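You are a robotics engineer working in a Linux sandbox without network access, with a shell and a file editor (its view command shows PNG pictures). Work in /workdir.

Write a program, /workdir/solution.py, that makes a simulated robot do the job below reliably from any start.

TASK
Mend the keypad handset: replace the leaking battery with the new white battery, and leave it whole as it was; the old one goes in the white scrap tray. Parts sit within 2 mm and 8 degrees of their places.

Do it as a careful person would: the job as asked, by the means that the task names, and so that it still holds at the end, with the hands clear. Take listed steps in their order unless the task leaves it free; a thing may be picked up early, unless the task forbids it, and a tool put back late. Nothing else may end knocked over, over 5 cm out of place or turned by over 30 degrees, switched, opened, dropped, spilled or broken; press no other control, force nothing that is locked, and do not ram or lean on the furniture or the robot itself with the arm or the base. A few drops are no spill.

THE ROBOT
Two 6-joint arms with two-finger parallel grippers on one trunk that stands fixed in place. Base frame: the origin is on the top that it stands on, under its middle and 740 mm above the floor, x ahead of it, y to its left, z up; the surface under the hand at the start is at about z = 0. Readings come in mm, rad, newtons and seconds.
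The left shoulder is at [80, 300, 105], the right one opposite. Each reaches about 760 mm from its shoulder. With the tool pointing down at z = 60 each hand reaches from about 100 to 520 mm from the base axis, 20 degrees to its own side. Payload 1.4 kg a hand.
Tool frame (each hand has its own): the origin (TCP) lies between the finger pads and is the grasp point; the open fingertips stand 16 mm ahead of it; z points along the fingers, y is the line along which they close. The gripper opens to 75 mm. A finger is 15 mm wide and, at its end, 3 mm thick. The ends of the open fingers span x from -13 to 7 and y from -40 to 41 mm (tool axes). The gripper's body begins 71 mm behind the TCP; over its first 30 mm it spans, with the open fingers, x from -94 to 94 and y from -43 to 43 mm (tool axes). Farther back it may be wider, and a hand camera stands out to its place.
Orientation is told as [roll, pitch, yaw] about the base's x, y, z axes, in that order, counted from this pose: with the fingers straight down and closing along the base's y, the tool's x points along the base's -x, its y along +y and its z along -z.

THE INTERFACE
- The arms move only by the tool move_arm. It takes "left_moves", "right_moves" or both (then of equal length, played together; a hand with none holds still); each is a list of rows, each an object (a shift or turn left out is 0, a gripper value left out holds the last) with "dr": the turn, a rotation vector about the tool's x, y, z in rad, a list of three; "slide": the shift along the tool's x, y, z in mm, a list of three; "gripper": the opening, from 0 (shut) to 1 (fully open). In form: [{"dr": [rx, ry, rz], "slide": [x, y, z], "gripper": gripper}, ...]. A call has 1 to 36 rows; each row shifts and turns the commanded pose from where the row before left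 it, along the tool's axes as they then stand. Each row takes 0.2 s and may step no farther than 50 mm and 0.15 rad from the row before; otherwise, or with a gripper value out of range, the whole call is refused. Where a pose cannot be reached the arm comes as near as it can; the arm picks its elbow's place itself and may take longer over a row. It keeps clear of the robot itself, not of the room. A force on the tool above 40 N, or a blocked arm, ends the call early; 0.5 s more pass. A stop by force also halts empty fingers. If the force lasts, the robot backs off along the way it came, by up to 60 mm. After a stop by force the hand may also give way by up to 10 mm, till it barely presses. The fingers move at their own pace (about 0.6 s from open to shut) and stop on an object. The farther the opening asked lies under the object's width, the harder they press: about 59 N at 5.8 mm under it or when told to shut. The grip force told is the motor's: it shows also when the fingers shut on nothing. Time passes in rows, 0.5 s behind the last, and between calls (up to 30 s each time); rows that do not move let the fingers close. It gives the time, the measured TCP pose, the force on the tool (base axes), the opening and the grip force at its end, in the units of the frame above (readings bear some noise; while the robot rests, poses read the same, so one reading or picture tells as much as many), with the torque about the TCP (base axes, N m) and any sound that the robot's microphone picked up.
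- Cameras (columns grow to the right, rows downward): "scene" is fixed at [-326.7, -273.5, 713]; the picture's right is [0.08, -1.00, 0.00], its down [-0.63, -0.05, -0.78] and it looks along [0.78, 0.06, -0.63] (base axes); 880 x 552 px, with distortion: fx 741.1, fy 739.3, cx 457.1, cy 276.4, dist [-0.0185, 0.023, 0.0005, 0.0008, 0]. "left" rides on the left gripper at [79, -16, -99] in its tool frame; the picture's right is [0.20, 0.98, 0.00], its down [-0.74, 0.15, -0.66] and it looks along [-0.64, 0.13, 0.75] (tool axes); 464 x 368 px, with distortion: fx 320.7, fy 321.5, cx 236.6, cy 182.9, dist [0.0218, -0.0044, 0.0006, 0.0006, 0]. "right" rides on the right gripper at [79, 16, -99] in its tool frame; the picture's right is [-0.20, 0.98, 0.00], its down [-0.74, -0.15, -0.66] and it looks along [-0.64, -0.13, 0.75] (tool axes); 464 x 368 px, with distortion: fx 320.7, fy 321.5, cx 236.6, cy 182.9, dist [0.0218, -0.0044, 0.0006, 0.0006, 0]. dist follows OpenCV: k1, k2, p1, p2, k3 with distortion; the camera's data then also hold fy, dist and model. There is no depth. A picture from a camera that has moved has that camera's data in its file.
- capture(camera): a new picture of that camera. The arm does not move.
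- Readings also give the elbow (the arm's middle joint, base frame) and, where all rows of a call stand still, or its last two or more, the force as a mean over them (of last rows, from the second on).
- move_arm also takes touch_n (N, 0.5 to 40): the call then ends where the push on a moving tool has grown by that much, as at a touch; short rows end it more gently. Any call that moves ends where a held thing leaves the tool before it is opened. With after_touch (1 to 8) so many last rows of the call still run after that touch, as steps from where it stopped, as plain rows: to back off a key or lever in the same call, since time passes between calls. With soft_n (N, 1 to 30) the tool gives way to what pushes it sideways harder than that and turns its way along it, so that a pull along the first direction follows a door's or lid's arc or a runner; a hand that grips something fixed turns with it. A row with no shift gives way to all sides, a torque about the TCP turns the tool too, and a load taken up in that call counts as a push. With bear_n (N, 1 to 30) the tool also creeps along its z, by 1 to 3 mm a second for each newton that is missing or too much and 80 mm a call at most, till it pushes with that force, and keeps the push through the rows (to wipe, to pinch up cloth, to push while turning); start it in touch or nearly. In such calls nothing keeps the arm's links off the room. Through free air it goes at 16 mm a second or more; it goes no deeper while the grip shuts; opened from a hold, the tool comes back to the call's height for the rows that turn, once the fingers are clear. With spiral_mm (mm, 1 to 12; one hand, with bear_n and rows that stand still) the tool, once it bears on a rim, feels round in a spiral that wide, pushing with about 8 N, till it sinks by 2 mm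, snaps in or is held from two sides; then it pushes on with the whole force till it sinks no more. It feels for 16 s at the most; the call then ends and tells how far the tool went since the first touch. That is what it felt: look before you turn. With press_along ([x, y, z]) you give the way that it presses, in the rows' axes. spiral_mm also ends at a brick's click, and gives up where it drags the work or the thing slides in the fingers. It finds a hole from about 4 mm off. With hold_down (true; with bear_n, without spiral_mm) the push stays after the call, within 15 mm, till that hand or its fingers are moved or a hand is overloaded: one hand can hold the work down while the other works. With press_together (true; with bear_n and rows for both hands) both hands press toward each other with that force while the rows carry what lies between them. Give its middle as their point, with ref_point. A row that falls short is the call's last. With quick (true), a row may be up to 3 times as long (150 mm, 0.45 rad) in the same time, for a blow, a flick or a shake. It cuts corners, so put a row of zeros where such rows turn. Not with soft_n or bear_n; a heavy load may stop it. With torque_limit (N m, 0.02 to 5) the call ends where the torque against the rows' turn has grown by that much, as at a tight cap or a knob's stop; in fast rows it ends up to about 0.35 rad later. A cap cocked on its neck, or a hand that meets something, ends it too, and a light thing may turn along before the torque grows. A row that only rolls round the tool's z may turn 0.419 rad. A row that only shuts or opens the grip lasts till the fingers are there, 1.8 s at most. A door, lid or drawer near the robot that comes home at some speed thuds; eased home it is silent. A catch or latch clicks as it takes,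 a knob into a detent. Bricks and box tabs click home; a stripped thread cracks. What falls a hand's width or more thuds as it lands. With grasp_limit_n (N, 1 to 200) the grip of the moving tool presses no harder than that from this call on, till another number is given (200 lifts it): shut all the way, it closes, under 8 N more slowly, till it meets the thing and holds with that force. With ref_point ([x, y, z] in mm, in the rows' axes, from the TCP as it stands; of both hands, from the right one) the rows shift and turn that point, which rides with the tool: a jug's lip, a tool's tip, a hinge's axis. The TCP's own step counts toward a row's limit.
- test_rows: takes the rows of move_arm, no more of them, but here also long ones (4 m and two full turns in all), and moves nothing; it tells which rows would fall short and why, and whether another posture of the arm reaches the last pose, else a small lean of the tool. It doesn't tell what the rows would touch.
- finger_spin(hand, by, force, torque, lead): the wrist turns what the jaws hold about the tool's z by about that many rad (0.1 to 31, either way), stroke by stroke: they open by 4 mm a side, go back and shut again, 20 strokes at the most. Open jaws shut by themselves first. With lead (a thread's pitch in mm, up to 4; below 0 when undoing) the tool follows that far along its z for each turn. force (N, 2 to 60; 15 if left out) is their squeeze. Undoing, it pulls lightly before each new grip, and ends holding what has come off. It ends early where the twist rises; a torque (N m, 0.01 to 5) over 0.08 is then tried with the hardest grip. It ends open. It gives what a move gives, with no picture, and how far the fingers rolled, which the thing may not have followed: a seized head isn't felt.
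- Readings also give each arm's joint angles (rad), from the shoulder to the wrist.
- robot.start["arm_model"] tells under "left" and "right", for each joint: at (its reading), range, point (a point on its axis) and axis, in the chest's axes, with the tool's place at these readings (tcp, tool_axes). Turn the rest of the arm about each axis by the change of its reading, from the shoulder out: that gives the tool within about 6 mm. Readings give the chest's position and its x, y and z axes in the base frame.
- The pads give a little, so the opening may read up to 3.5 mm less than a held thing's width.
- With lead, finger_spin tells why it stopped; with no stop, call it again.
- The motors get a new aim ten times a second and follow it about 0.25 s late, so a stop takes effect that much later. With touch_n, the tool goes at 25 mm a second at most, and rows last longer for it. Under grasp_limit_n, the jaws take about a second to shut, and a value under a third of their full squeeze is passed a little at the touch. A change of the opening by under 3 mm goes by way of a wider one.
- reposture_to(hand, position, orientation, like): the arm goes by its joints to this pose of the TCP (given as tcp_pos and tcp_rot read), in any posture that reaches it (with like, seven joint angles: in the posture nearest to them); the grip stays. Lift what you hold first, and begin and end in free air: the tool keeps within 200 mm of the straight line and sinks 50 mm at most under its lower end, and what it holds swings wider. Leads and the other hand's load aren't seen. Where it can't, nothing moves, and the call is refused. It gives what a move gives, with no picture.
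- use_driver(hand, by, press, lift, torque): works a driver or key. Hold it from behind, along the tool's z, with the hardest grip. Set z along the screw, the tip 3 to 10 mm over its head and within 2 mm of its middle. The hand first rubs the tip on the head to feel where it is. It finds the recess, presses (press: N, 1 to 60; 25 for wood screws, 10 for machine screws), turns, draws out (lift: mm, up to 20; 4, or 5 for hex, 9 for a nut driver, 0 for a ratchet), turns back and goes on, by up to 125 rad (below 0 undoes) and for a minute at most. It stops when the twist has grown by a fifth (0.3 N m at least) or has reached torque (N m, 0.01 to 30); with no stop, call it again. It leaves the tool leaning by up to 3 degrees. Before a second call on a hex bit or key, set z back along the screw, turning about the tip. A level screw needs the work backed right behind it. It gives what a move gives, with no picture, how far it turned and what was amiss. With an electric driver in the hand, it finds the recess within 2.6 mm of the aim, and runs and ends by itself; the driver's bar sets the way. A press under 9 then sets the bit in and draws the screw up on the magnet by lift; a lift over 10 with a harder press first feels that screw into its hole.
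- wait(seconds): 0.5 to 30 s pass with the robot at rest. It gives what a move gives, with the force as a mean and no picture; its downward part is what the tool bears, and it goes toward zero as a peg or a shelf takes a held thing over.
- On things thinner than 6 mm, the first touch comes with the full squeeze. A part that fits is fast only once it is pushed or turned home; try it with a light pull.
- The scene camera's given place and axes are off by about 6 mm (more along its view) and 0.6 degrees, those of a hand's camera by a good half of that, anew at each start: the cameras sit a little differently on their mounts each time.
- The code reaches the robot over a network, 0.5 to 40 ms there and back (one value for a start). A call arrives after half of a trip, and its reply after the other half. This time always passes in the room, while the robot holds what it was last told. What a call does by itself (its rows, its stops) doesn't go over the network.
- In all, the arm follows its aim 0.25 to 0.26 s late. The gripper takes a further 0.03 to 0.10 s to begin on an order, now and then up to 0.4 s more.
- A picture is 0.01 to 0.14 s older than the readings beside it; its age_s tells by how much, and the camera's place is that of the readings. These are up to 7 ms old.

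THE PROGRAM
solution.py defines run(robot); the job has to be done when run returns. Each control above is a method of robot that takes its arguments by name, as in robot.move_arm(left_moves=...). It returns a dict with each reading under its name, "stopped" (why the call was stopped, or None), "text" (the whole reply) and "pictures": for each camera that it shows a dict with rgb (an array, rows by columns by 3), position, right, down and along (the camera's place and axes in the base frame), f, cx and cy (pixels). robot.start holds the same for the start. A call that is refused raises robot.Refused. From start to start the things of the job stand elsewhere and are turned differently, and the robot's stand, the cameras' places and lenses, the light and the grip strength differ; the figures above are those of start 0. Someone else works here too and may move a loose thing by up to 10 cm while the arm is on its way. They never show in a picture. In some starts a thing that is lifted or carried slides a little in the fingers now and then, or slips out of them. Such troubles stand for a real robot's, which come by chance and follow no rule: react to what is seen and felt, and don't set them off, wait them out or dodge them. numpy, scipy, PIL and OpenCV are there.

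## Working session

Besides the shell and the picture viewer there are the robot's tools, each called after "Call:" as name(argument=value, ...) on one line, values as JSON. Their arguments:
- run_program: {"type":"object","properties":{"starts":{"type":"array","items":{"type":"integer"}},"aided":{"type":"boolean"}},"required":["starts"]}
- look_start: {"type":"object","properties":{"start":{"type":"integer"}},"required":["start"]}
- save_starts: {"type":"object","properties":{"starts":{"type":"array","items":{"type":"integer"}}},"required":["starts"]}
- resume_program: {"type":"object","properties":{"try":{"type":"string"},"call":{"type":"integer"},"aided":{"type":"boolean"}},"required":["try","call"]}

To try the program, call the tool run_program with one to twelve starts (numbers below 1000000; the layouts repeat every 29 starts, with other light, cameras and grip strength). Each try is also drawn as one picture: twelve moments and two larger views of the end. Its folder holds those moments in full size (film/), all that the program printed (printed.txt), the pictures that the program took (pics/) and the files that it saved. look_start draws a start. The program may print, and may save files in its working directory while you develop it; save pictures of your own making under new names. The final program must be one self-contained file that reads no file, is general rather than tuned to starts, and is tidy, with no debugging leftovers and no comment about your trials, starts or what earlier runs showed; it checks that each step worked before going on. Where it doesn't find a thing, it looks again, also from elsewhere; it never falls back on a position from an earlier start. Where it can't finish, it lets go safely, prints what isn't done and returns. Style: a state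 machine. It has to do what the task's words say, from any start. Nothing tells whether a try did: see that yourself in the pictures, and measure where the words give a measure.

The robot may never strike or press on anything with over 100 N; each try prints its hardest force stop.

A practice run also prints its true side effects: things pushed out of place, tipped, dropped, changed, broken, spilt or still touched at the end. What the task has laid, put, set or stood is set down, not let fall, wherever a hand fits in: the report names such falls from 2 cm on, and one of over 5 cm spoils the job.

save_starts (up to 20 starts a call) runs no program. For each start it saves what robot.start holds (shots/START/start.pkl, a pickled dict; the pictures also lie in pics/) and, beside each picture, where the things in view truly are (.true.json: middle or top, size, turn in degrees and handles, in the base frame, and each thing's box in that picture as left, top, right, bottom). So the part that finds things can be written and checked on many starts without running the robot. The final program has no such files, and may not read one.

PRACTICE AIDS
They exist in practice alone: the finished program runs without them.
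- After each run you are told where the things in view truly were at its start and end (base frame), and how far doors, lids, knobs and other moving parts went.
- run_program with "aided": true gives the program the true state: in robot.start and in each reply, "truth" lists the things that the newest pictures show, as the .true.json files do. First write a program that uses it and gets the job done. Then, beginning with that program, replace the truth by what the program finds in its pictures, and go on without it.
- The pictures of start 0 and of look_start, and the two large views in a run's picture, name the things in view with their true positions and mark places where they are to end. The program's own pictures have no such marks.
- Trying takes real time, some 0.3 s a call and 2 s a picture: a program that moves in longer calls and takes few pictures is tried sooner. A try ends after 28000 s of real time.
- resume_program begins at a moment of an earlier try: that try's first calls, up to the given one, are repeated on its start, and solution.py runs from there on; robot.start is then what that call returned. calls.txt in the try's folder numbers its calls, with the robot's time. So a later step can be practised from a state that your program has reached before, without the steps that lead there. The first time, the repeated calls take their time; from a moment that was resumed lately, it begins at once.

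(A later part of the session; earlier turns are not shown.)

View /workdir/v/m.png

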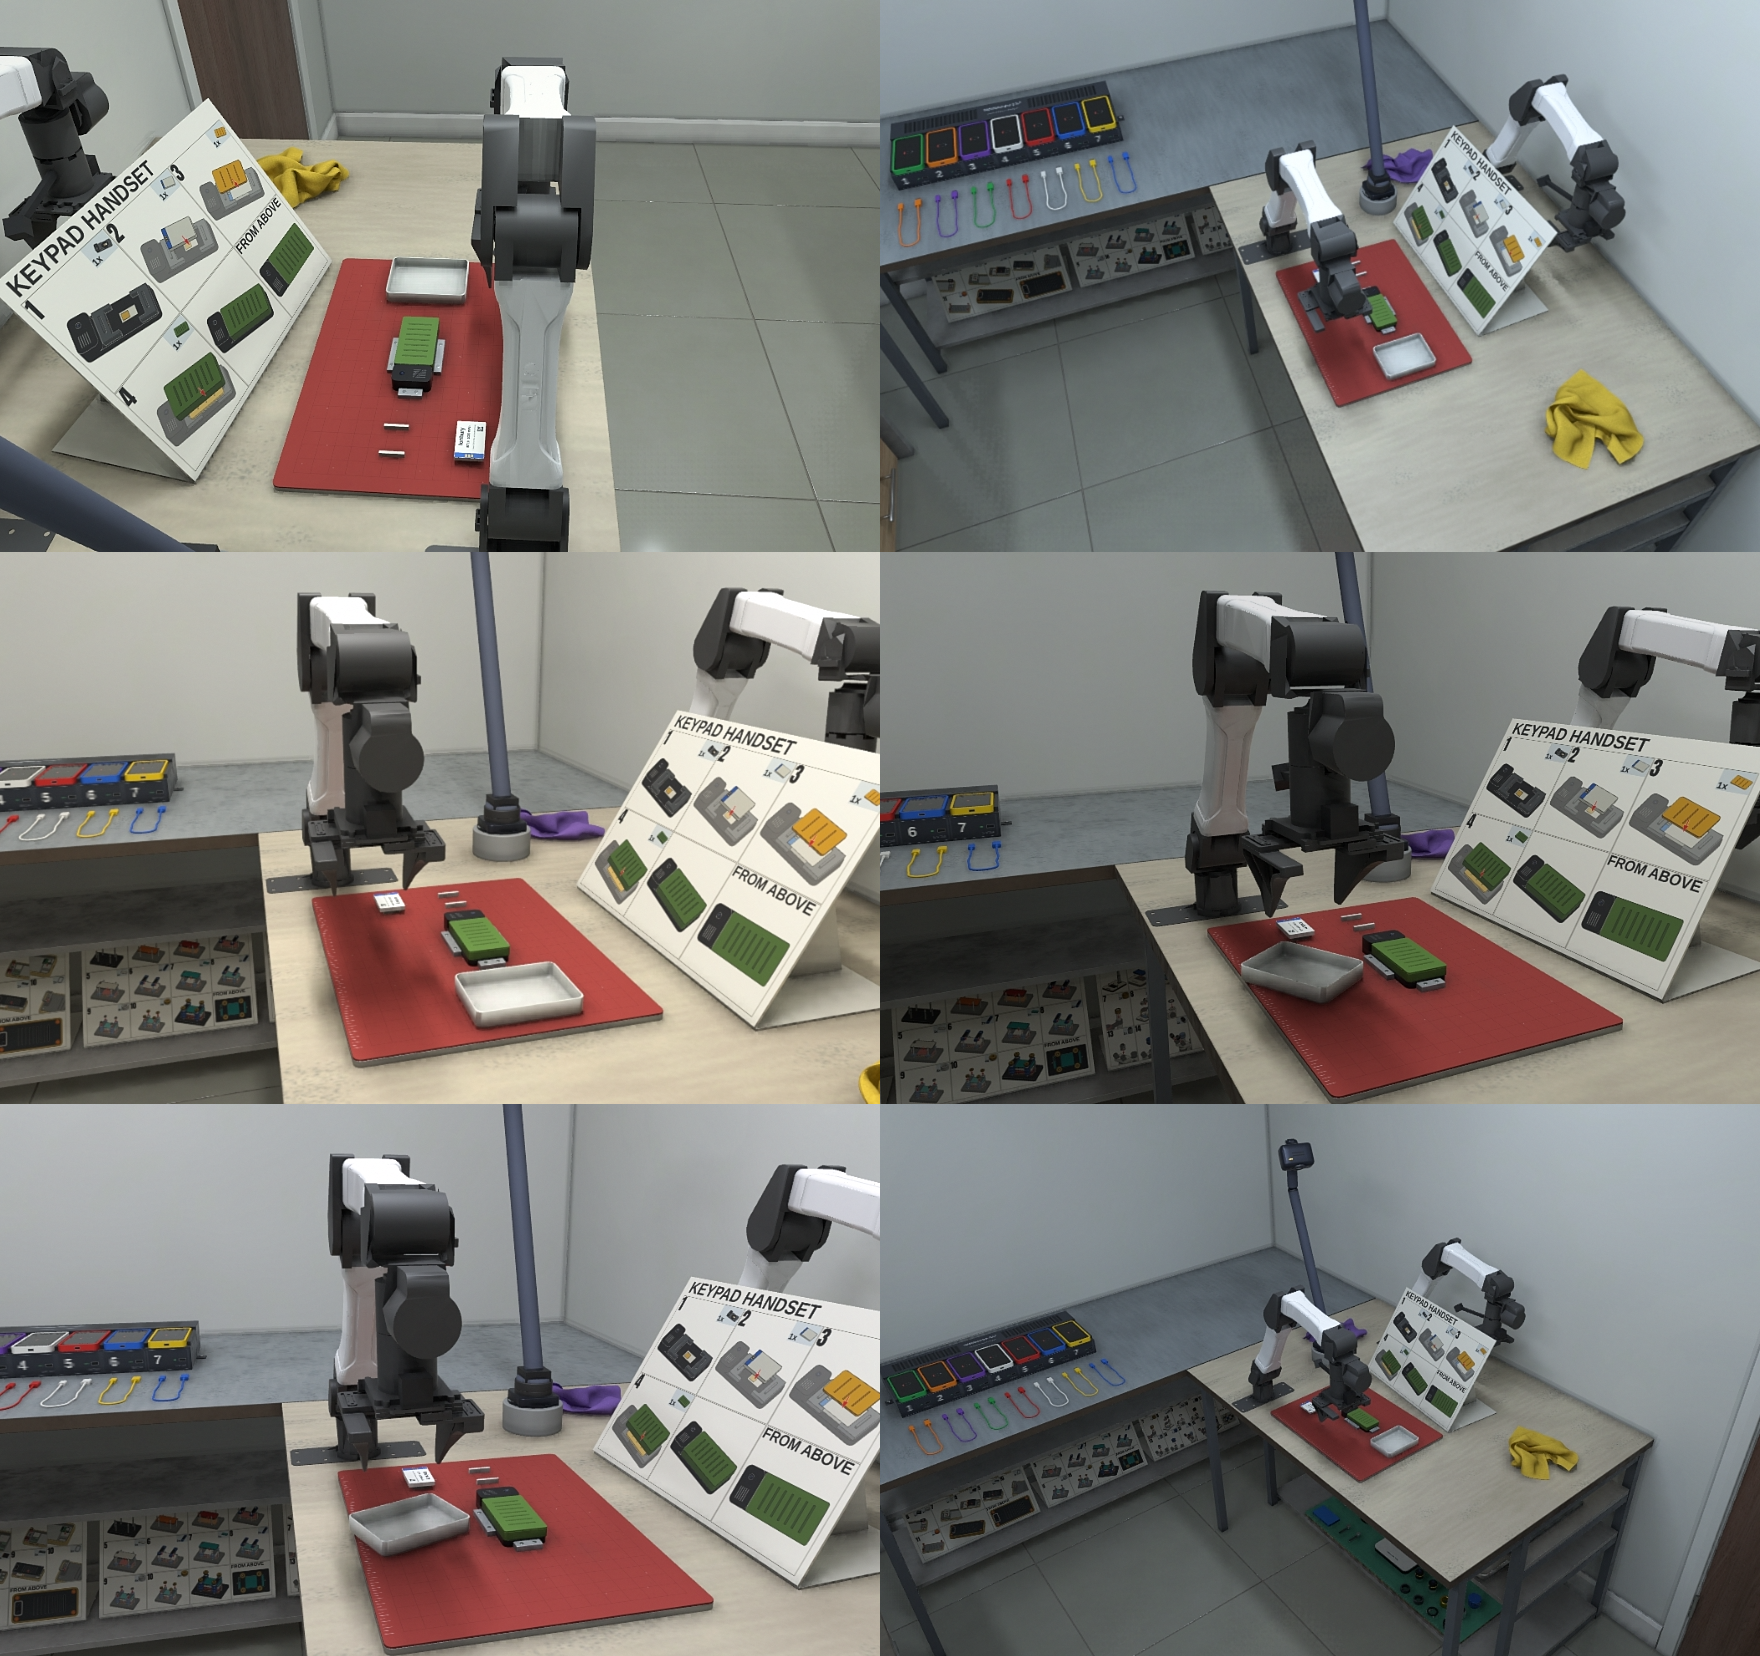

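View /workdir/v/c.png

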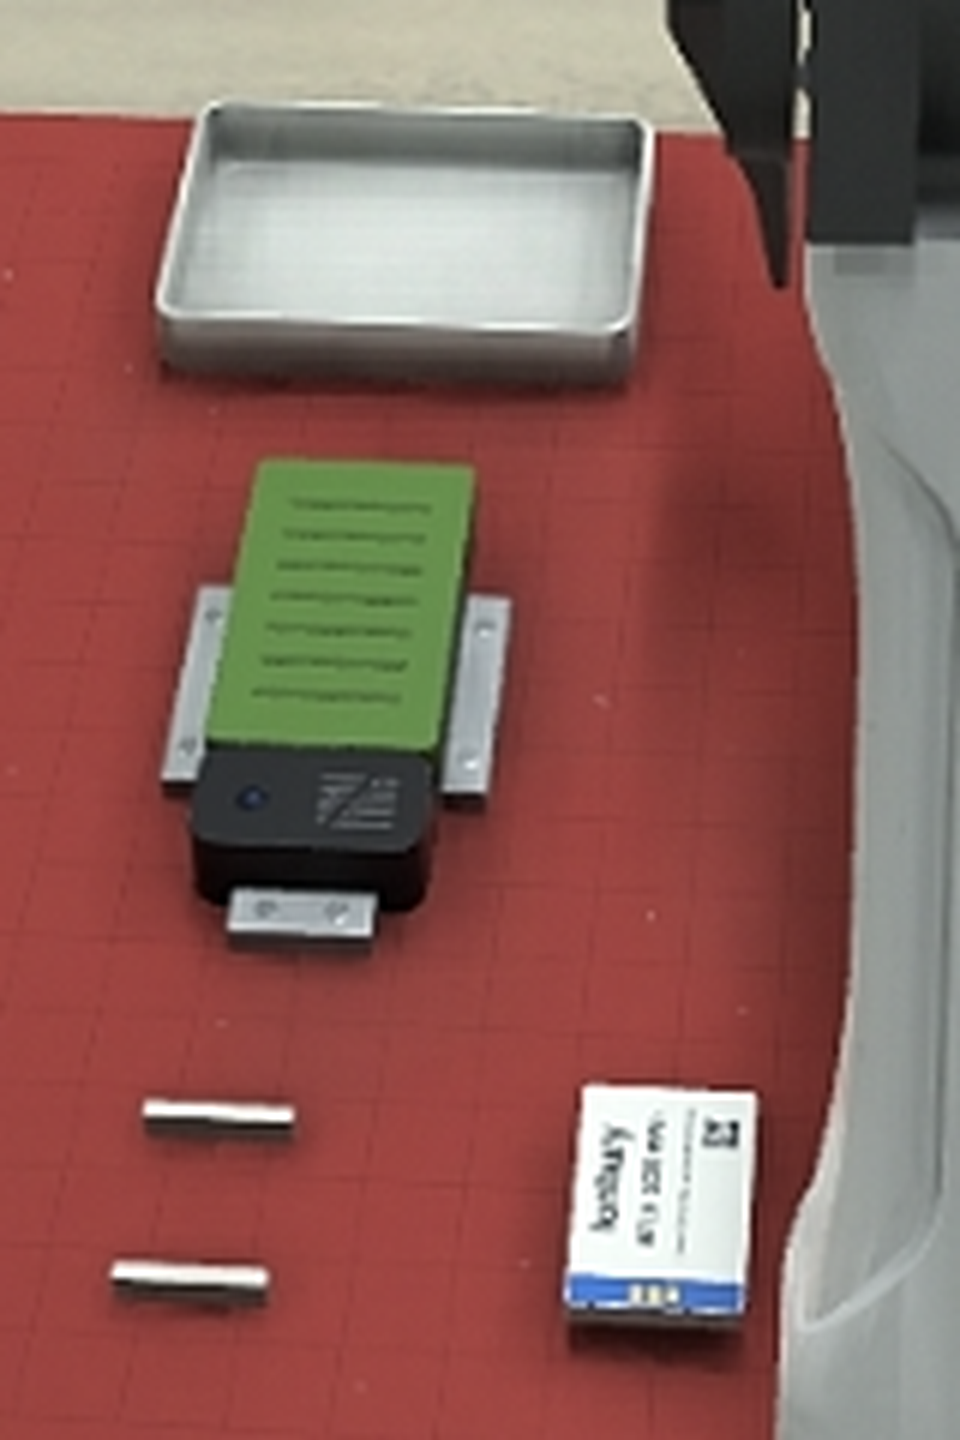

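View /workdir/v/l.png

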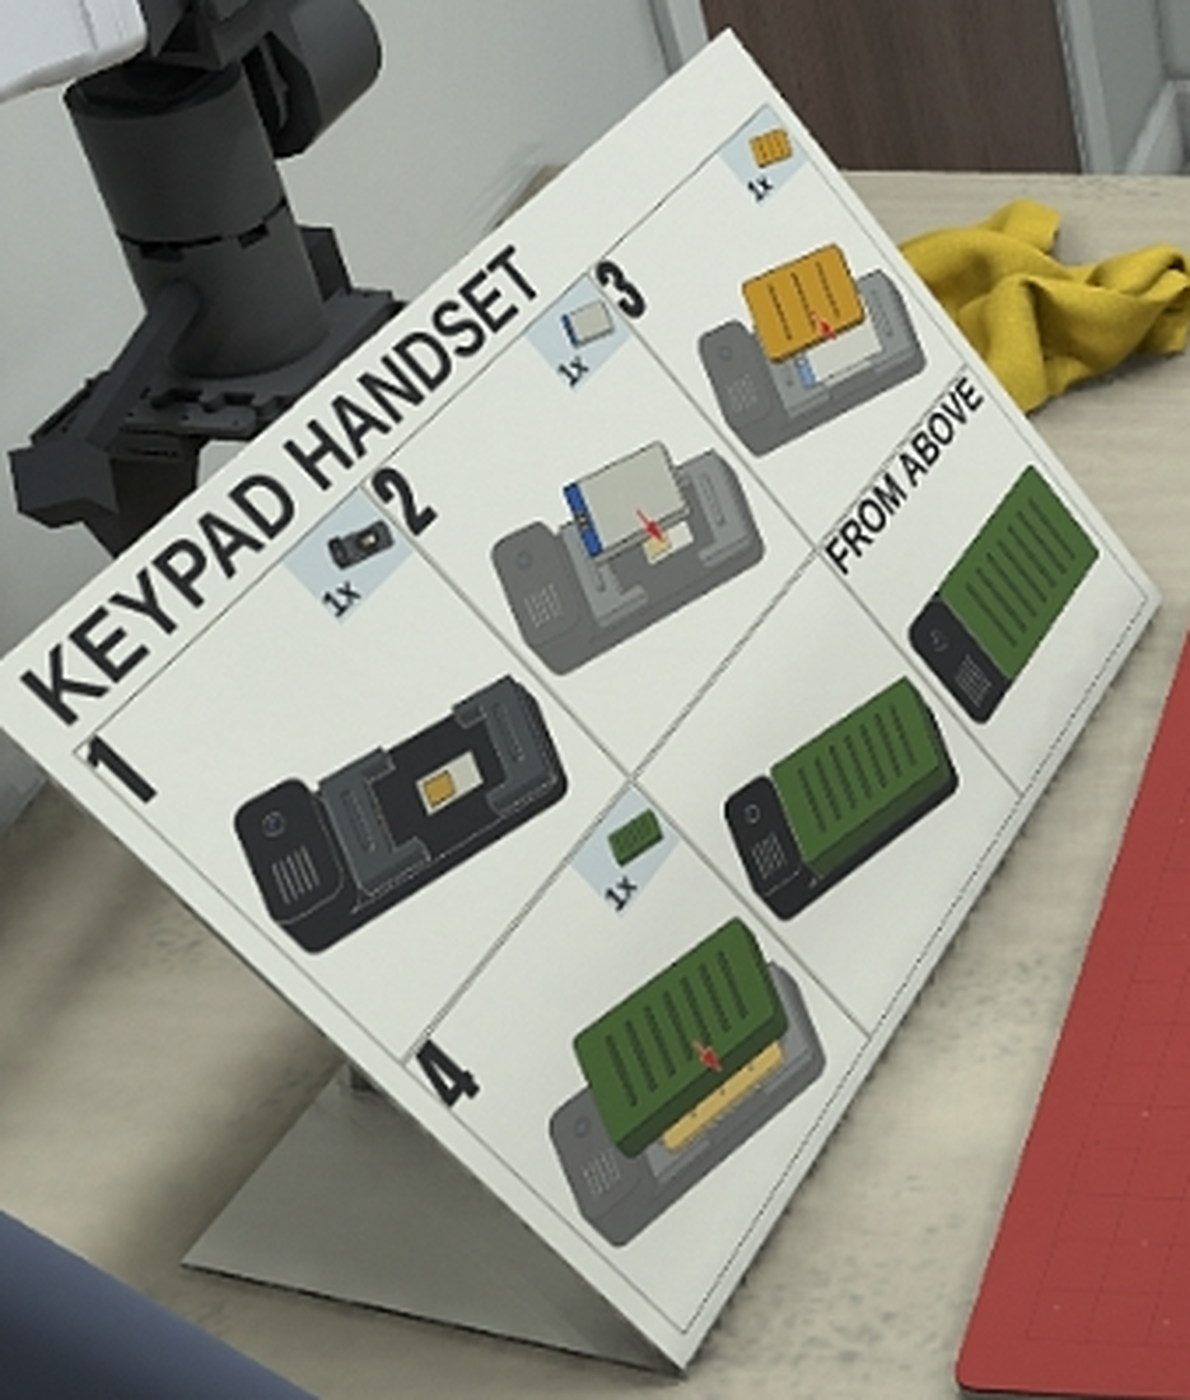

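```bash
cd /workdir && cat > lib.py <<'EOF'
import numpy as np, pickle, os, cv2
from scipy.spatial.transform import Rotation as Rot
np.set_printoptions(precision=3, suppress=True, linewidth=150)
D=np.diag([-1.,1,-1])
def rpy2R(r): return Rot.from_euler('xyz',r).as_matrix()@D
def R2rpy(R): return Rot.from_matrix(R@D).as_euler('xyz')
class Arm:
    def __init__(s,robot,side='right'):
        s.r=robot; s.side=side; s.last=robot.start; s.log=[]
        s.p,s.R=s.meas(); s.n=0
    def meas(s):
        return np.array(s.last[s.side+'_tcp_pos'],float), rpy2R(s.last[s.side+'_tcp_rot'])
    def show(s,tag=''):
        l=s.last; k=s.side
        print(tag,'t',l['t'],'cmd',s.p,R2rpy(s.R),'pos',l[k+'_tcp_pos'],l[k+'_tcp_rot'],'F',l[k+'_wrist_force'],'T',l[k+'_torque'],'gap',l[k+'_finger_gap'],l[k+'_gripper_force'],'stop',l['stopped'],'pics',list(l.get('pictures',{})))
    def rows(s,p,R,step=25,g=None,pad=0,n=None):
        rv=Rot.from_matrix(s.R.T@R).as_rotvec()
        if n is None: n=max(1,int(np.ceil(max(np.linalg.norm(p-s.p)/step,np.linalg.norm(rv)/0.12))))
        out=[];Rc=s.R
        for i in range(n):
            row={'dr':(rv/n).tolist(),'slide':(Rc.T@(p-s.p)/n).tolist()}
            if g is not None: row['gripper']=g
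            out.append(row); Rc=Rc@Rot.from_rotvec(rv/n).as_matrix()
        return out+[{'slide':[0,0,0]}]*pad
    def go(s,p,rpy=None,step=25,g=None,pad=0,n=None,tag='',**kw):
        p=np.array(p,float); R=s.R if rpy is None else rpy2R(rpy)
        s.last=s.r.move_arm(**{s.side+'_moves':s.rows(p,R,step,g,pad,n)},**kw)
        s.p,s.R=p,R; s.show(tag); s.keep(tag); return s.last
    def keep(s,tag):
        s.log.append((tag,s.last))
    def cap(s,cam=None,tag=''):
        r=s.r.capture(camera=cam or s.side); s.log.append((tag,r)); return r
    def dump(s):
        pickle.dump(s.log,open('log.pkl','wb'))
EOF
cat > solution.py <<'EOF'
import sys,os
sys.path.insert(0,'/workdir')
from lib import *
def run(robot):
    print(os.getcwd(), [m for m in dir(robot) if not m.startswith('_')])
    a=Arm(robot)
    r=a.go([360,-160,150],[0,0,0]); print(r['text']); 
    r=a.cap(); print(r.keys(), r['text'])
    a.go([360,-160,150],[0,0,0])
    a.go([360,-160,100],[0,0,0]); a.cap()
    a.go([360,-160,60],[0,0,0]); a.cap()
    a.go([375,-160,60],[0,0,0],g=0.0,pad=4); a.cap()
    a.go([400,-160,100],[0,0.5,0],g=1.0); a.cap()
    a.go([260,-200,100],[0,0,0],g=1.0); a.cap()
    a.go([220,-240,60],[0,0,0],g=1.0); a.cap()
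    a.dump()
EOF
```

```text
(no output)
```

Call:
run_program(starts=[0], aided=true)

```text
start 0: the program ran to its end; ended at 10 s after 15 calls; force stops 1, the hardest at 40 N; side effects: kp battery is still touched; picture: runs/003_start0/film.png
truly, at the start (base frame, mm): new white battery middle [220.0, -240.0, 19.0], turned 0.0 degrees; green battery cover middle [375.0, -160.0, 23.0], turned 0.0 degrees; scrap top [510.0, -160.0, 13.0], turned 0.0 degrees; red work board middle [360.0, -180.0, 8.0], turned 0.0 degrees; keypad handset middle [360.0, -160.0, 19.0], turned 0.0 degrees; battery change leaflet middle [376.0, 128.0, 133.0], turned -10.0 degrees; white scrap tray middle [510.0, -160.0, 19.0], turned 0.0 degrees; yellow polishing cloth middle [789.0, 108.0, 16.0]
truly, at the end (base frame, mm): new white battery middle [233.0, -245.0, 33.0], turned 0.0 degrees; green battery cover middle [374.0, -160.0, 23.0], turned 0.0 degrees; scrap top [510.0, -160.0, 13.0], turned 0.0 degrees; keypad handset middle [360.0, -160.0, 19.0], turned 0.0 degrees; red work board middle [360.0, -180.0, 8.0], turned 0.0 degrees; battery change leaflet middle [376.0, 128.0, 133.0], turned -10.0 degrees; white scrap tray middle [510.0, -160.0, 19.0], turned 0.0 degrees; yellow polishing cloth middle [789.0, 108.0, 16.0]
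/workdir/runs/003_start0 ['Refused', 'start']
 t 1.8 cmd [ 360. -160.  150.] [0. 0. 0.] pos [361.9, -159.5, 145.6] [0.014, 0.005, 0.002] F [-1.2, -0.4, -1.5] T [0.05, -0.04, 0.04] gap 74.9 0.1 stop None pics []
t: 1.8
left_tcp_pos: [399.2, 294.2, 123.7]
left_tcp_rot: [-0.011, 0.002, 0.003]
left_wrist_force: [-0.1, 0.3, 0.0]
left_torque: [0.0, -0.02, 0.0]
left_finger_gap: 75.0
left_gripper_force: 0.1
left_joint angles: [0.01, 0.44, 0.0, 1.293, 1.412, 1.56, 0.012]
left_elbow: [191.0, 298.8, 344.2]
right_tcp_pos: [361.9, -159.5, 145.6]
right_tcp_rot: [0.014, 0.005, 0.002]
right_wrist_force: [-1.2, -0.4, -1.5]
right_torque: [0.05, -0.04, 0.04]
right_finger_gap: 74.9
right_gripper_force: 0.1
right_joint angles: [0.379, 0.405, 0.0, 1.253, 1.482, 1.557, 0.377]
right_elbow: [175.5, -252.4, 350.2]
right joints allow a turn about the tool's z of: [1.745, -2.443]
chest position: [0.1, -0.1, 105.0]
chest axes: [[1.0, 0.0, 0.0], [0.0, 1.0, 0.0], [0.0, 0.0, 1.0]]
dict_keys(['stopped', 'text', 'taken', 'truth', 'pictures']) taken
 t 2.5 cmd [ 360. -160.  150.] [0. 0. 0.] pos [362.0, -159.2, 145.5] [0.014, 0.003, 0.002] F [-1.5, -0.4, -2.2] T [0.04, -0.01, 0.02] gap 74.9 0.1 stop None pics []
 t 3.5 cmd [ 360. -160.  100.] [0. 0. 0.] pos [360.9, -159.3, 98.8] [0.007, 0.014, 0.003] F [4.1, 0.9, 0.6] T [0.08, 0.06, -0.02] gap 74.9 0.0 stop None pics []
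 t 4.4 cmd [ 360. -160.   60.] [0. 0. 0.] pos [359.1, -159.7, 63.3] [0.01, 0.007, 0.002] F [0.7, -0.2, 0.1] T [0.01, 0.09, 0.0] gap 74.9 0.0 stop None pics []
 t 6.0 cmd [ 375. -160.   60.] [0. 0. 0.] pos [373.0, -158.4, 64.0] [0.009, -0.002, -0.003] F [-3.7, -1.3, -0.7] T [0.04, -0.01, -0.05] gap 0.0 45.3 stop None pics []
 t 7.1 cmd [ 400. -160.  100.] [0.  0.5 0. ] pos [384.2, -160.3, 80.9] [-0.003, 0.206, 0.0] F [-2.2, -0.4, 0.3] T [-0.02, -0.01, -0.02] gap 74.9 0.0 stop None pics []
 t 8.8 cmd [ 260. -200.  100.] [0. 0. 0.] pos [251.5, -197.1, 39.3] [0.008, -0.267, 0.0] F [2.9, 1.0, 1.5] T [0.0, 0.11, 0.04] gap 74.9 0.1 stop None pics []
 t 9.9 cmd [ 220. -240.   60.] [0. 0. 0.] pos [250.9, -207.1, 26.1] [0.028, -0.314, -0.008] F [-0.3, -0.8, 0.0] T [0.02, 0.01, 0.01] gap 74.9 0.2 stop stopped in row 3 (right hand): the force on the tool passed its limit at 40 N (the readings are from after the stop); the commanded pose is now the measured one pics []
```

```bash
cd /workdir && ls runs/003_start0 runs/003_start0/pics; cat runs/003_start0/calls.txt; cat > mont.py <<'EOF'
import sys
from PIL import Image, ImageDraw
import os
def mont(files,out,cols=2,scale=1.0):
    ims=[Image.open(f).convert('RGB') for f in files]
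    W=int(max(i.size[0] for i in ims)*scale);H=int(max(i.size[1] for i in ims)*scale)
    rows=(len(ims)+cols-1)//cols
    M=Image.new('RGB',(W*cols,H*rows))
    for i,im in enumerate(ims):
        im=im.resize((int(im.size[0]*scale),int(im.size[1]*scale)),Image.BICUBIC)
        ImageDraw.Draw(im).text((3,3),'/'.join(files[i].split('/')[-3:]).replace('pics/',''),fill=(255,255,0))
        M.paste(im,((i%cols)*W,(i//cols)*H))
    M.save(out)
if __name__=='__main__':
    mont(sys.argv[4:],sys.argv[1],int(sys.argv[2]),float(sys.argv[3]))
EOF
python3 mont.py v/m.png 3 1.3 $(ls runs/003_start0/pics/*right.png | tail -7 | head -6)
python3 -c "
import pickle
l=pickle.load(open('runs/003_start0/log.pkl','rb'))
print(l[-3][1]['text'][:300]); print(l[-6][1]['text'][:400]); print(l[1][1]['truth'])"
```

```text
runs/003_start0:
calls.txt
film
film.png
log.pkl
pics
printed.txt
solution.py

runs/003_start0/pics:
000_left.json
000_left.png
000_right.json
000_right.png
000_scene.json
000_scene.png
002_right.json
002_right.png
005_right.json
005_right.png
007_right.json
007_right.png
010_right.json
010_right.png
012_right.json
012_right.png
014_right.json
014_right.png
016_right.json
016_right.png
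1 1.8 s move_arm
2 1.8 s capture
3 2.5 s move_arm
4 3.5 s move_arm
5 3.5 s capture
6 4.4 s move_arm
7 4.4 s capture
8 6.0 s move_arm
9 6.0 s capture
10 7.1 s move_arm
11 7.1 s capture
12 8.8 s move_arm
13 8.8 s capture
14 9.9 s move_arm
15 9.9 s capture
taken
t: 7.1
left_tcp_pos: [399.2, 294.2, 123.7]
left_tcp_rot: [-0.011, 0.002, 0.003]
left_wrist_force: [-0.7, -0.1, -0.5]
left_torque: [0.0, 0.04, -0.01]
left_finger_gap: 75.0
left_gripper_force: 0.0
left_joint angles: [0.01, 0.44, 0.0, 1.293, 1.412, 1.56, 0.012]
left_elbow: [191.0, 298.8, 344.2]
right_tcp_pos: [384.2, -160.3, 80.9]
right_tcp_rot: [-0.003, 0.206, 0.0]
right_wrist_force: [-2.2, -0.4, 0.
[{'name': 'new white battery', 'centre': [220.0, -240.0, 19.0], 'size': [53.0, 34.0, 6.0], 'yaw': 0.0, 'tilt': 0, 'foot_top_z': [16.0, 22.0]}, {'name': 'green battery cover', 'centre': [375.0, -160.0, 23.0], 'size': [90.0, 50.0, 11.0], 'yaw': 0.0, 'tilt': 0, 'foot_top_z': [17.0, 29.0]}, {'name': 'scrap', 'top': [510.0, -160.0, 13.0], 'size': [79.0, 109.0], 'yaw': 0.0}, {'name': 'keypad handset', 'centre': [360.0, -160.0, 19.0], 'size': [120.0, 50.0, 20.0], 'yaw': 0.0, 'tilt': 0, 'foot_top_z': [9.0, 29.0]}, {'name': 'red work board', 'centre': [360.0, -180.0, 8.0], 'size': [420.0, 320.0, 16.0], 'yaw': 0.0, 'tilt': 0, 'foot_top_z': [0.0, 16.0]}, {'name': 'battery change leaflet', 'centre': [376.0, 128.0, 133.0], 'size': [420.0, 193.0, 265.0], 'yaw': -10.0, 'tilt': 0, 'foot_top_z': [0.0, 265.0]}, {'name': 'white scrap tray', 'centre': [510.0, -160.0, 19.0], 'size': [85.0, 115.0, 20.0], 'yaw': 0.0, 'tilt': 0, 'foot_top_z': [9.0, 29.0]}, {'name': 'yellow polishing cloth', 'centre': [789.0, 108.0, 16.0], 'corners': [[767.0, 32.0, 40.0], [881.0, 62.0, 2.0], [861.0, 204.0, 8.0], [672.0, 188.0, 3.0]], 'top_z': 56.0}]
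```

View /workdir/v/m.png

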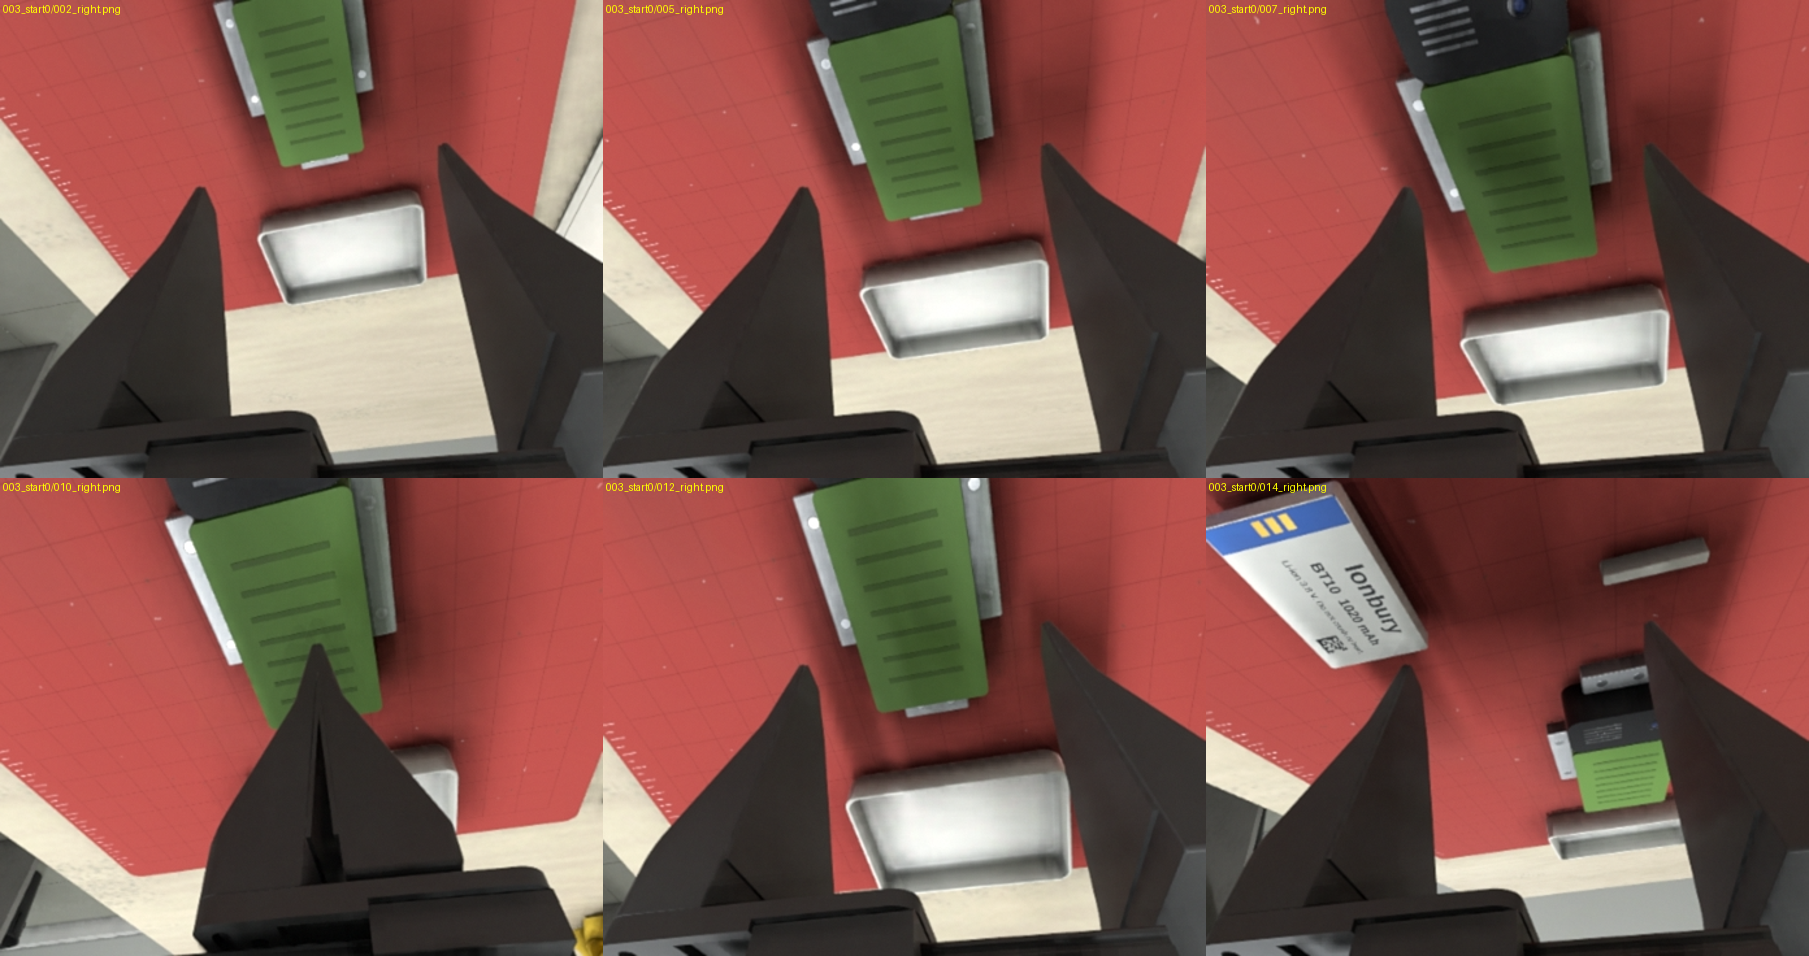

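```bash
cd /workdir && ls runs/003_start0/film; python3 -c "
import pickle
l=pickle.load(open('runs/003_start0/log.pkl','rb'))
r=l[-6][1]; print(r['text'][560:]); print([ (k,v) for k,v in r.items() if k not in ('text','truth')][-8:])
from PIL import Image
import glob
for f in sorted(glob.glob('runs/003_start0/film/*')): print(f,Image.open(f).size)
"
```

```text
00_0s.png
01_0s.png
02_0s.png
03_6s.png
04_6s.png
05_6s.png
06_6s.png
07_6s.png
08_6s.png
09_10s.png
10_10s.png
11_10s.png
lbow: [241.1, -239.0, 310.0]
right hand out of reach, approached as far as the arm can: row 3 (row 3: joint 4 at its end (1 is at the shoulder); short by 8.0 mm and 0.07 rad)
right joints allow a turn about the tool's z of: [1.745, -2.443]
chest position: [0.1, -0.1, 105.0]
chest axes: [[1.0, 0.0, 0.0], [0.0, 1.0, 0.0], [0.0, 0.0, 1.0]]
[('right_gripper_force', 0.0), ('right_joint angles', [0.337, 0.688, 0.0, 1.131, 1.52, 1.506, 0.33]), ('right_elbow', [241.1, -239.0, 310.0]), ('right hand out of reach, approached as far as the arm can', 'row 3 (row 3: joint 4 at its end (1 is at the shoulder); short by 8.0 mm and 0.07 rad)'), ("right joints allow a turn about the tool's z of", [1.745, -2.443]), ('chest position', [0.1, -0.1, 105.0]), ('chest axes', [[1.0, 0.0, 0.0], [0.0, 1.0, 0.0], [0.0, 0.0, 1.0]]), ('pictures', {})]
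runs/003_start0/film/00_0s.png (640, 400)
runs/003_start0/film/01_0s.png (640, 400)
runs/003_start0/film/02_0s.png (640, 400)
runs/003_start0/film/03_6s.png (640, 400)
runs/003_start0/film/04_6s.png (640, 400)
runs/003_start0/film/05_6s.png (640, 400)
runs/003_start0/film/06_6s.png (640, 400)
runs/003_start0/film/07_6s.png (640, 400)
runs/003_start0/film/08_6s.png (640, 400)
runs/003_start0/film/09_10s.png (640, 400)
runs/003_start0/film/10_10s.png (640, 400)
runs/003_start0/film/11_10s.png (640, 400)
```

View /workdir/runs/003_start0/film.png

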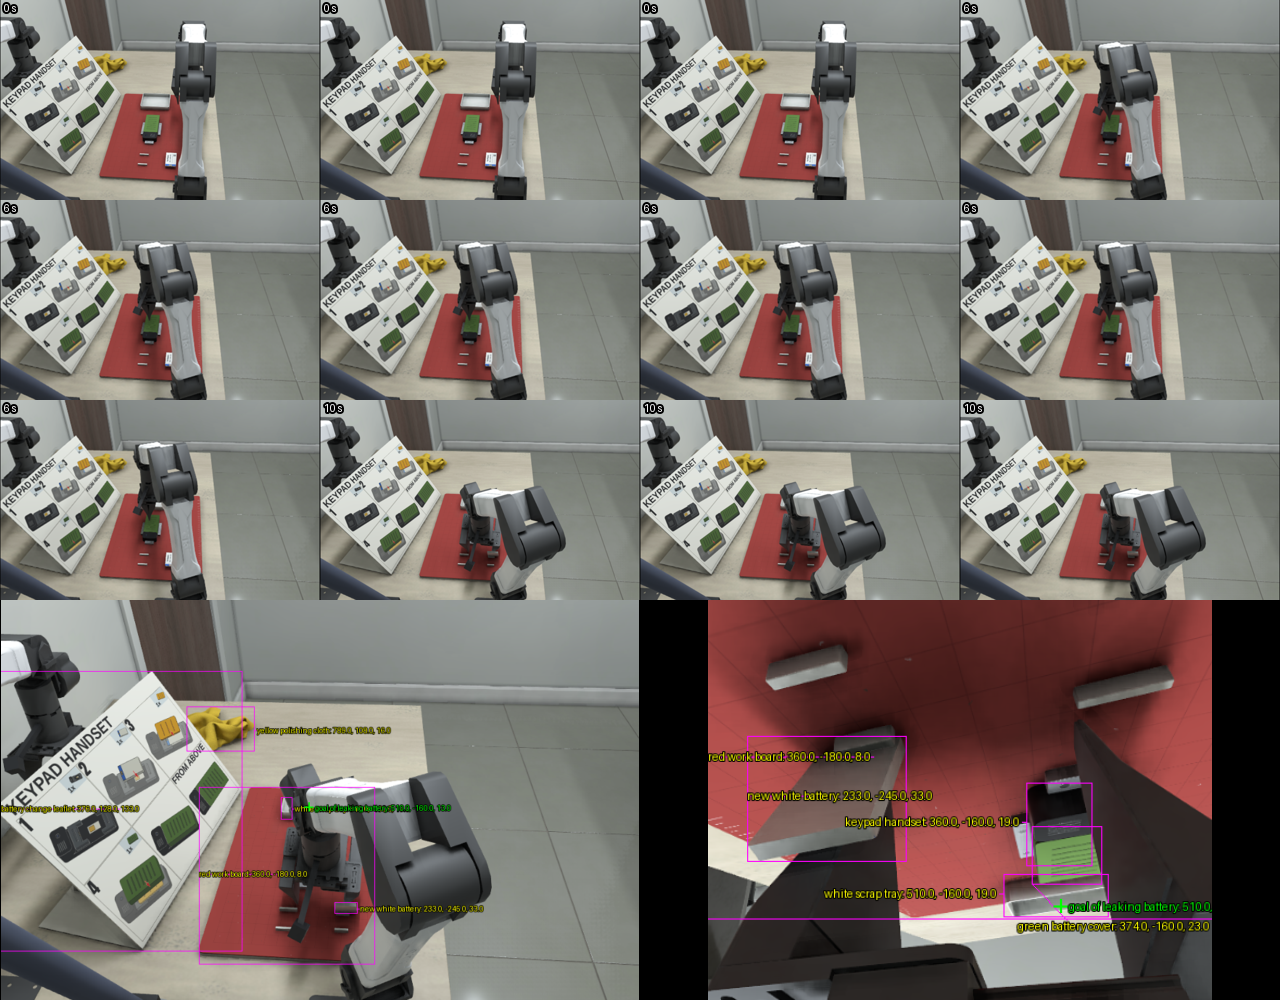

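```bash
cd /workdir && cat > vis0.py <<'EOF'
import numpy as np, cv2
from scipy.spatial.transform import Rotation as Rot
from scipy.optimize import least_squares
from scipy.ndimage import map_coordinates
def KD(pic):
    return np.array([[pic['f'],0,pic['cx']],[0,pic.get('fy',pic['f']),pic['cy']],[0,0,1.]]), np.array(pic.get('dist',np.zeros(5)),float)
def campose(pic):
    R=np.array([pic['right'],pic['down'],pic['along']],float).T
    u,_,v=np.linalg.svd(R)
    return np.array(pic['position'],float),u@v
def proj(pic,P,pose=None):
    c,R=pose or campose(pic); K,d=KD(pic)
    X=(np.asarray(P,float).reshape(-1,3)-c)@R
    return cv2.projectPoints(X,np.zeros(3),np.zeros(3),K,d)[0].reshape(-1,2)
def back(pic,uv,z,pose=None):
    c,R=pose or campose(pic); K,d=KD(pic)
    n=cv2.undistortPoints(np.asarray(uv,float).reshape(-1,1,2),K,d).reshape(-1,2)
    r=np.c_[n,np.ones(len(n))]@R.T
    return c+r*((z-c[2])/r[:,2])[:,None]
def greenness(rgb):
    f=rgb.astype(np.float32); return (f[...,1]-np.maximum(f[...,0],f[...,2]))/(f.max(2)+10)
def cover_pose(pic,ctr=(375,-160,29)):
    g=greenness(pic['rgb']); m=(g>0.12).astype(np.uint8)
    n,lab,st,_=cv2.connectedComponentsWithStats(m); k=1+np.argmax(st[1:,4])
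    cn=max(cv2.findContours((lab==k).astype(np.uint8),cv2.RETR_EXTERNAL,cv2.CHAIN_APPROX_NONE)[0],key=len).reshape(-1,2).astype(float)
    H,W=m.shape
    cn=cn[(cn[:,0]>1)&(cn[:,1]>1)&(cn[:,0]<W-2)&(cn[:,1]<H-2)]
    c0,R0=campose(pic)
    P=back(pic,cn,ctr[2]); 
    x0=np.r_[ctr[0]-(P[:,0].max()+P[:,0].min())/2,ctr[1]-(P[:,1].max()+P[:,1].min())/2,0,0,0,0]
    def pose(x): return c0+x[:3],Rot.from_rotvec(x[3:]).as_matrix()@R0
    def res(x):
        P=back(pic,cn,ctr[2],pose(x))-ctr
        q=np.abs(P[:,:2])-[45-.2-2,25-.2-2]
        return np.linalg.norm(np.maximum(q,0),axis=1)+np.minimum(q.max(1),0)-2
    s=least_squares(res,x0,loss='soft_l1',f_scale=0.4,x_scale=[1,1,1,.01,.01,.01])
    return pose(s.x),s.x,np.std(s.fun)
EOF
python3 -c "
import pickle
from vis0 import *
from lib import *
l=pickle.load(open('runs/003_start0/log.pkl','rb'))
for tag,r in l:
    if 'right_tcp_pos' in r: last=r; continue
    pic=r['pictures']['right']
    p=np.array(last['right_tcp_pos']);R=rpy2R(last['right_tcp_rot']); c,Rc=campose(pic)
    (ct,Rt),x,e=cover_pose(pic)
    Rtool=Rt@Rc.T@R; pt=ct+Rt@Rc.T@(p-c)
    print(p,'mount',R.T@(c-p),'true tcp',pt,np.degrees(R2rpy(Rtool)),'dcam',x[:3],np.degrees(x[3:]),round(e,2),pic['age_s'])
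"
```

```text
[ 361.9 -159.5  145.6] mount [ 79.27   16.553 -99.583] true tcp [ 359.541 -159.529  144.579] [ 0.539 -5.996 -0.479] dcam [-12.679   1.333 -10.312] [-0.283 -6.281 -0.606] 0.47 0.043
[ 360.9 -159.3   98.8] mount [ 79.558  16.533 -99.683] true tcp [ 366.158 -161.175   97.706] [ 0.239 -2.586 -1.173] dcam [-0.172  0.358 -5.934] [-0.192 -3.387 -1.347] 0.47 0.033
[ 359.1 -159.7   63.3] mount [ 79.568  16.251 -99.288] true tcp [ 364.33  -161.896   63.312] [ 0.515 -3.112 -1.144] dcam [-0.395 -0.245 -5.025] [-0.09  -3.513 -1.26 ] 0.39 0.02
[ 373.  -158.4   64. ] mount [ 79.848  16.454 -99.316] true tcp [ 376.813 -158.255   64.598] [-0.506 -6.477 -0.578] dcam [-6.533  2.589 -9.176] [-1.063 -6.356 -0.465] 6.72 0.042
[ 384.2 -160.3   80.9] mount [ 79.876  16.501 -99.719] true tcp [ 389.497 -159.732   77.148] [-2.187  7.435 -1.146] dcam [-2.874  5.386 -9.131] [-2.031 -4.347 -0.809] 0.36 0.019
[ 251.5 -197.1   39.3] mount [ 79.816  16.2   -99.979] true tcp [ 239.54  -193.321   54.343] [  0.3   -16.486  -3.293] dcam [-12.417  10.057  12.841] [-0.187 -1.183 -3.336] 1.0 0.023
[ 250.9 -207.1   26.1] mount [ 79.565  16.747 -99.743] true tcp [ 178.66  -193.907   75.684] [  0.015 -15.085  -5.985] dcam [-66.219  25.738  54.488] [-1.358  2.988 -5.977] 1.48 0.04
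```

```bash
cd /workdir && cat >> lib.py <<'EOF'

class Arm2(Arm):
    """keeps a local correction from read to true pose"""
    def __init__(s,*a,**k):
        super().__init__(*a,**k); s.E=np.eye(3); s.d=np.zeros(3); s.quiet=False
    def true(s):
        p,R=s.meas(); return p+s.d, R@s.E
    def fix(s,pic,pose):
        from vis0 import campose
        p,R=s.meas(); c,Rc=campose(pic); ct,Rt=pose
        Rtool=Rt@Rc.T@R; pt=ct+Rt@Rc.T@(p-c)
        s.E=R.T@Rtool; s.d=pt-p
        print('  true',pt,np.degrees(R2rpy(Rtool)),'d',s.d,'E',np.degrees(Rot.from_matrix(s.E).as_rotvec()))
    def cmd(s,p,R,step=25,g=None,pad=0,n=None,tag='',**kw):
        s.last=s.r.move_arm(**{s.side+'_moves':s.rows(p,R,step,g,pad,n)},**kw)
        s.p,s.R=p,R
        if s.last['stopped'] or 'out of reach' in s.last['text']:
            print('   !!',s.last['stopped'],[l for l in s.last['text'].split('\n') if 'reach' in l])
            s.p,s.R=s.meas()
        for l in s.last['text'].split('\n'):
            if not l.startswith(('t:','left_','right_','chest','right joints')): print('   >>',l)
        if not s.quiet: s.show(tag)
        s.keep(tag); return s.last
    def to(s,p,rpy=(0,0,0),it=2,tol=0.5,gain=1.0,**kw):
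        pr=np.array(p,float)-s.d; Rr=rpy2R(rpy)@s.E.T
        pm,Rm=s.meas()
        if np.linalg.norm(pr-pm)>25: s.cmd(pr,Rr,**kw)
        else: s.cmd(s.p+pr-pm,Rr@Rm.T@s.R,**kw)
        for i in range(it):
            pm,Rm=s.meas()
            if np.linalg.norm(pr-pm)<tol: break
            s.cmd(s.p+gain*(pr-pm),Rr@Rm.T@s.R)
    def rel(s,d,**kw): return s.cmd(s.p+np.array(d,float),s.R,**kw)
    def grip(s,g,**kw):
        return s.cmd(s.p,s.R,g=g,**kw)
    def pic(s,tag=''):
        return s.cap(tag=tag)['pictures'][s.side]
EOF
cat > solution.py <<'EOF'
import sys,os
sys.path.insert(0,'/workdir')
from lib import *
from vis0 import *
def run(robot):
    a=Arm2(robot)
    a.to([350,-160,90],it=0); pic=a.pic(); a.fix(pic,cover_pose(pic)[0])
    a.to([355,-160,62]); pic=a.pic(); a.fix(pic,cover_pose(pic)[0])
    a.to([375,-160,50],it=4); pic=a.pic(); a.fix(pic,cover_pose(pic)[0])
    a.to([375,-160,36.5],it=4); pic=a.pic(); a.fix(pic,cover_pose(pic)[0])
    a.grip(0.0,grasp_limit_n=25); pic=a.pic()
    for i in range(6):
        a.rel([0,0,4]); 
    pic=a.pic(); a.cap('scene')
    a.to([375,-160,90],it=0); pic=a.pic(); a.cap('scene')
    a.dump()
EOF
```

```text
(no output)
```

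Call:
run_program(starts=[2], aided=true)

```text
start 2: the program ran to its end; ended at 16 s after 28 calls; force stops 0; side effects: kp body was pushed out of place; kp cover is still touched; picture: runs/004_start2/film.png
truly, at the start (base frame, mm): new white battery middle [220.0, -240.0, 19.0], turned 0.0 degrees; green battery cover middle [375.0, -160.0, 23.0], turned 0.0 degrees; scrap top [510.0, -160.0, 13.0], turned 0.0 degrees; battery change leaflet middle [404.0, 148.0, 133.0], turned 0.0 degrees; red work board middle [360.0, -180.0, 8.0], turned 0.0 degrees; keypad handset middle [360.0, -160.0, 19.0], turned 0.0 degrees; white scrap tray middle [510.0, -160.0, 19.0], turned 0.0 degrees; yellow polishing cloth middle [789.0, 108.0, 16.0]
truly, at the end (base frame, mm): new white battery middle [220.0, -240.0, 19.0], turned 0.0 degrees; green battery cover middle [377.0, -159.0, 69.0], turned 0.0 degrees; scrap top [510.0, -160.0, 13.0], turned 0.0 degrees; keypad handset middle [362.0, -159.0, 65.0], turned 0.0 degrees; red work board middle [360.0, -180.0, 8.0], turned 0.0 degrees; white scrap tray middle [510.0, -160.0, 19.0], turned 0.0 degrees; battery change leaflet middle [404.0, 148.0, 133.0], turned 0.0 degrees; yellow polishing cloth middle [789.0, 108.0, 16.0]
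, -0.7, -0.6] T [0.01, -0.01, -0.01] gap 75.1 0.0 stop None pics []
 t 6.9 cmd [ 372.443 -157.704   54.348] [ 0.025 -0.036  0.018] pos [374.6, -155.9, 55.7] [0.03, -0.045, 0.018] F [0.4, -0.2, -0.7] T [0.0, 0.03, 0.03] gap 75.1 0.0 stop None pics []
 t 7.6 cmd [ 369.434 -158.364   54.072] [ 0.023 -0.032  0.016] pos [372.6, -156.4, 54.8] [0.026, -0.04, 0.018] F [3.2, 0.9, 0.7] T [-0.01, 0.01, 0.0] gap 75.1 0.1 stop None pics []
  true [ 376.535 -159.239   48.983] [-0.713 -0.169  0.126] d [ 3.935 -2.839 -5.817] E [2.221 2.116 0.919]
 t 8.4 cmd [ 367.899 -159.124   41.589] [ 0.035 -0.029  0.013] pos [368.0, -158.5, 43.8] [0.03, -0.028, 0.015] F [2.0, 1.4, 1.3] T [-0.05, 0.06, -0.05] gap 75.1 0.0 stop None pics []
 t 9.1 cmd [ 370.964 -157.785   40.106] [ 0.044 -0.039  0.013] pos [370.9, -157.4, 42.4] [0.035, -0.04, 0.016] F [1.8, 1.0, 0.4] T [-0.04, 0.05, 0.0] gap 75.1 0.1 stop None pics []
  true [ 373.948 -159.393   36.804] [ 0.029 -0.269  0.257] d [ 3.048 -1.993 -5.596] E [1.991 2.011 0.695]
 t 11.2 cmd [ 370.964 -157.785   40.106] [ 0.044 -0.039  0.013] pos [370.9, -157.1, 42.1] [0.04, -0.039, 0.015] F [0.2, 0.8, 1.5] T [-0.05, 0.0, -0.07] gap 49.3 22.2 stop None pics []
 t 11.9 cmd [ 370.964 -157.785   44.106] [ 0.044 -0.039  0.013] pos [370.3, -156.7, 42.2] [0.04, -0.037, 0.015] F [-1.3, 0.0, -0.6] T [0.01, -0.01, 0.0] gap 49.3 22.5 stop None pics []
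 t 12.6 cmd [ 370.964 -157.785   48.106] [ 0.044 -0.039  0.013] pos [369.7, -157.6, 42.8] [0.038, -0.033, 0.016] F [-1.5, -0.3, -1.6] T [0.03, -0.03, -0.01] gap 49.3 22.4 stop None pics []
 t 13.3 cmd [ 370.964 -157.785   52.106] [ 0.044 -0.039  0.013] pos [369.8, -157.2, 45.9] [0.038, -0.031, 0.016] F [-1.6, 0.2, -1.9] T [0.01, -0.06, 0.0] gap 49.3 22.2 stop None pics []
 t 14.0 cmd [ 370.964 -157.785   56.106] [ 0.044 -0.039  0.013] pos [369.8, -157.3, 49.9] [0.037, -0.03, 0.016] F [-1.1, -0.8, -3.3] T [0.03, -0.12, 0.0] gap 49.3 21.7 stop None pics []
 t 14.7 cmd [ 370.964 -157.785   60.106] [ 0.044 -0.039  0.013] pos [370.8, -156.9, 53.4] [0.037, -0.03, 0.016] F [-1.8, -0.8, -2.8] T [0.07, -0.07, 0.02] gap 49.3 21.9 stop None pics []
 t 15.4 cmd [ 370.964 -157.785   64.106] [ 0.044 -0.039  0.013] pos [370.8, -156.7, 56.3] [0.037, -0.028, 0.016] F [-1.3, 0.1, -2.7] T [0.05, -0.03, -0.03] gap 49.3 22.4 stop None pics []
 t 16.4 cmd [ 371.952 -158.007   95.596] [ 0.035 -0.035  0.012] pos [372.3, -157.0, 88.4] [0.031, -0.019, 0.014] F [-1.6, -0.1, -2.8] T [0.05, -0.08, 0.01] gap 49.3 22.1 stop None pics []
```

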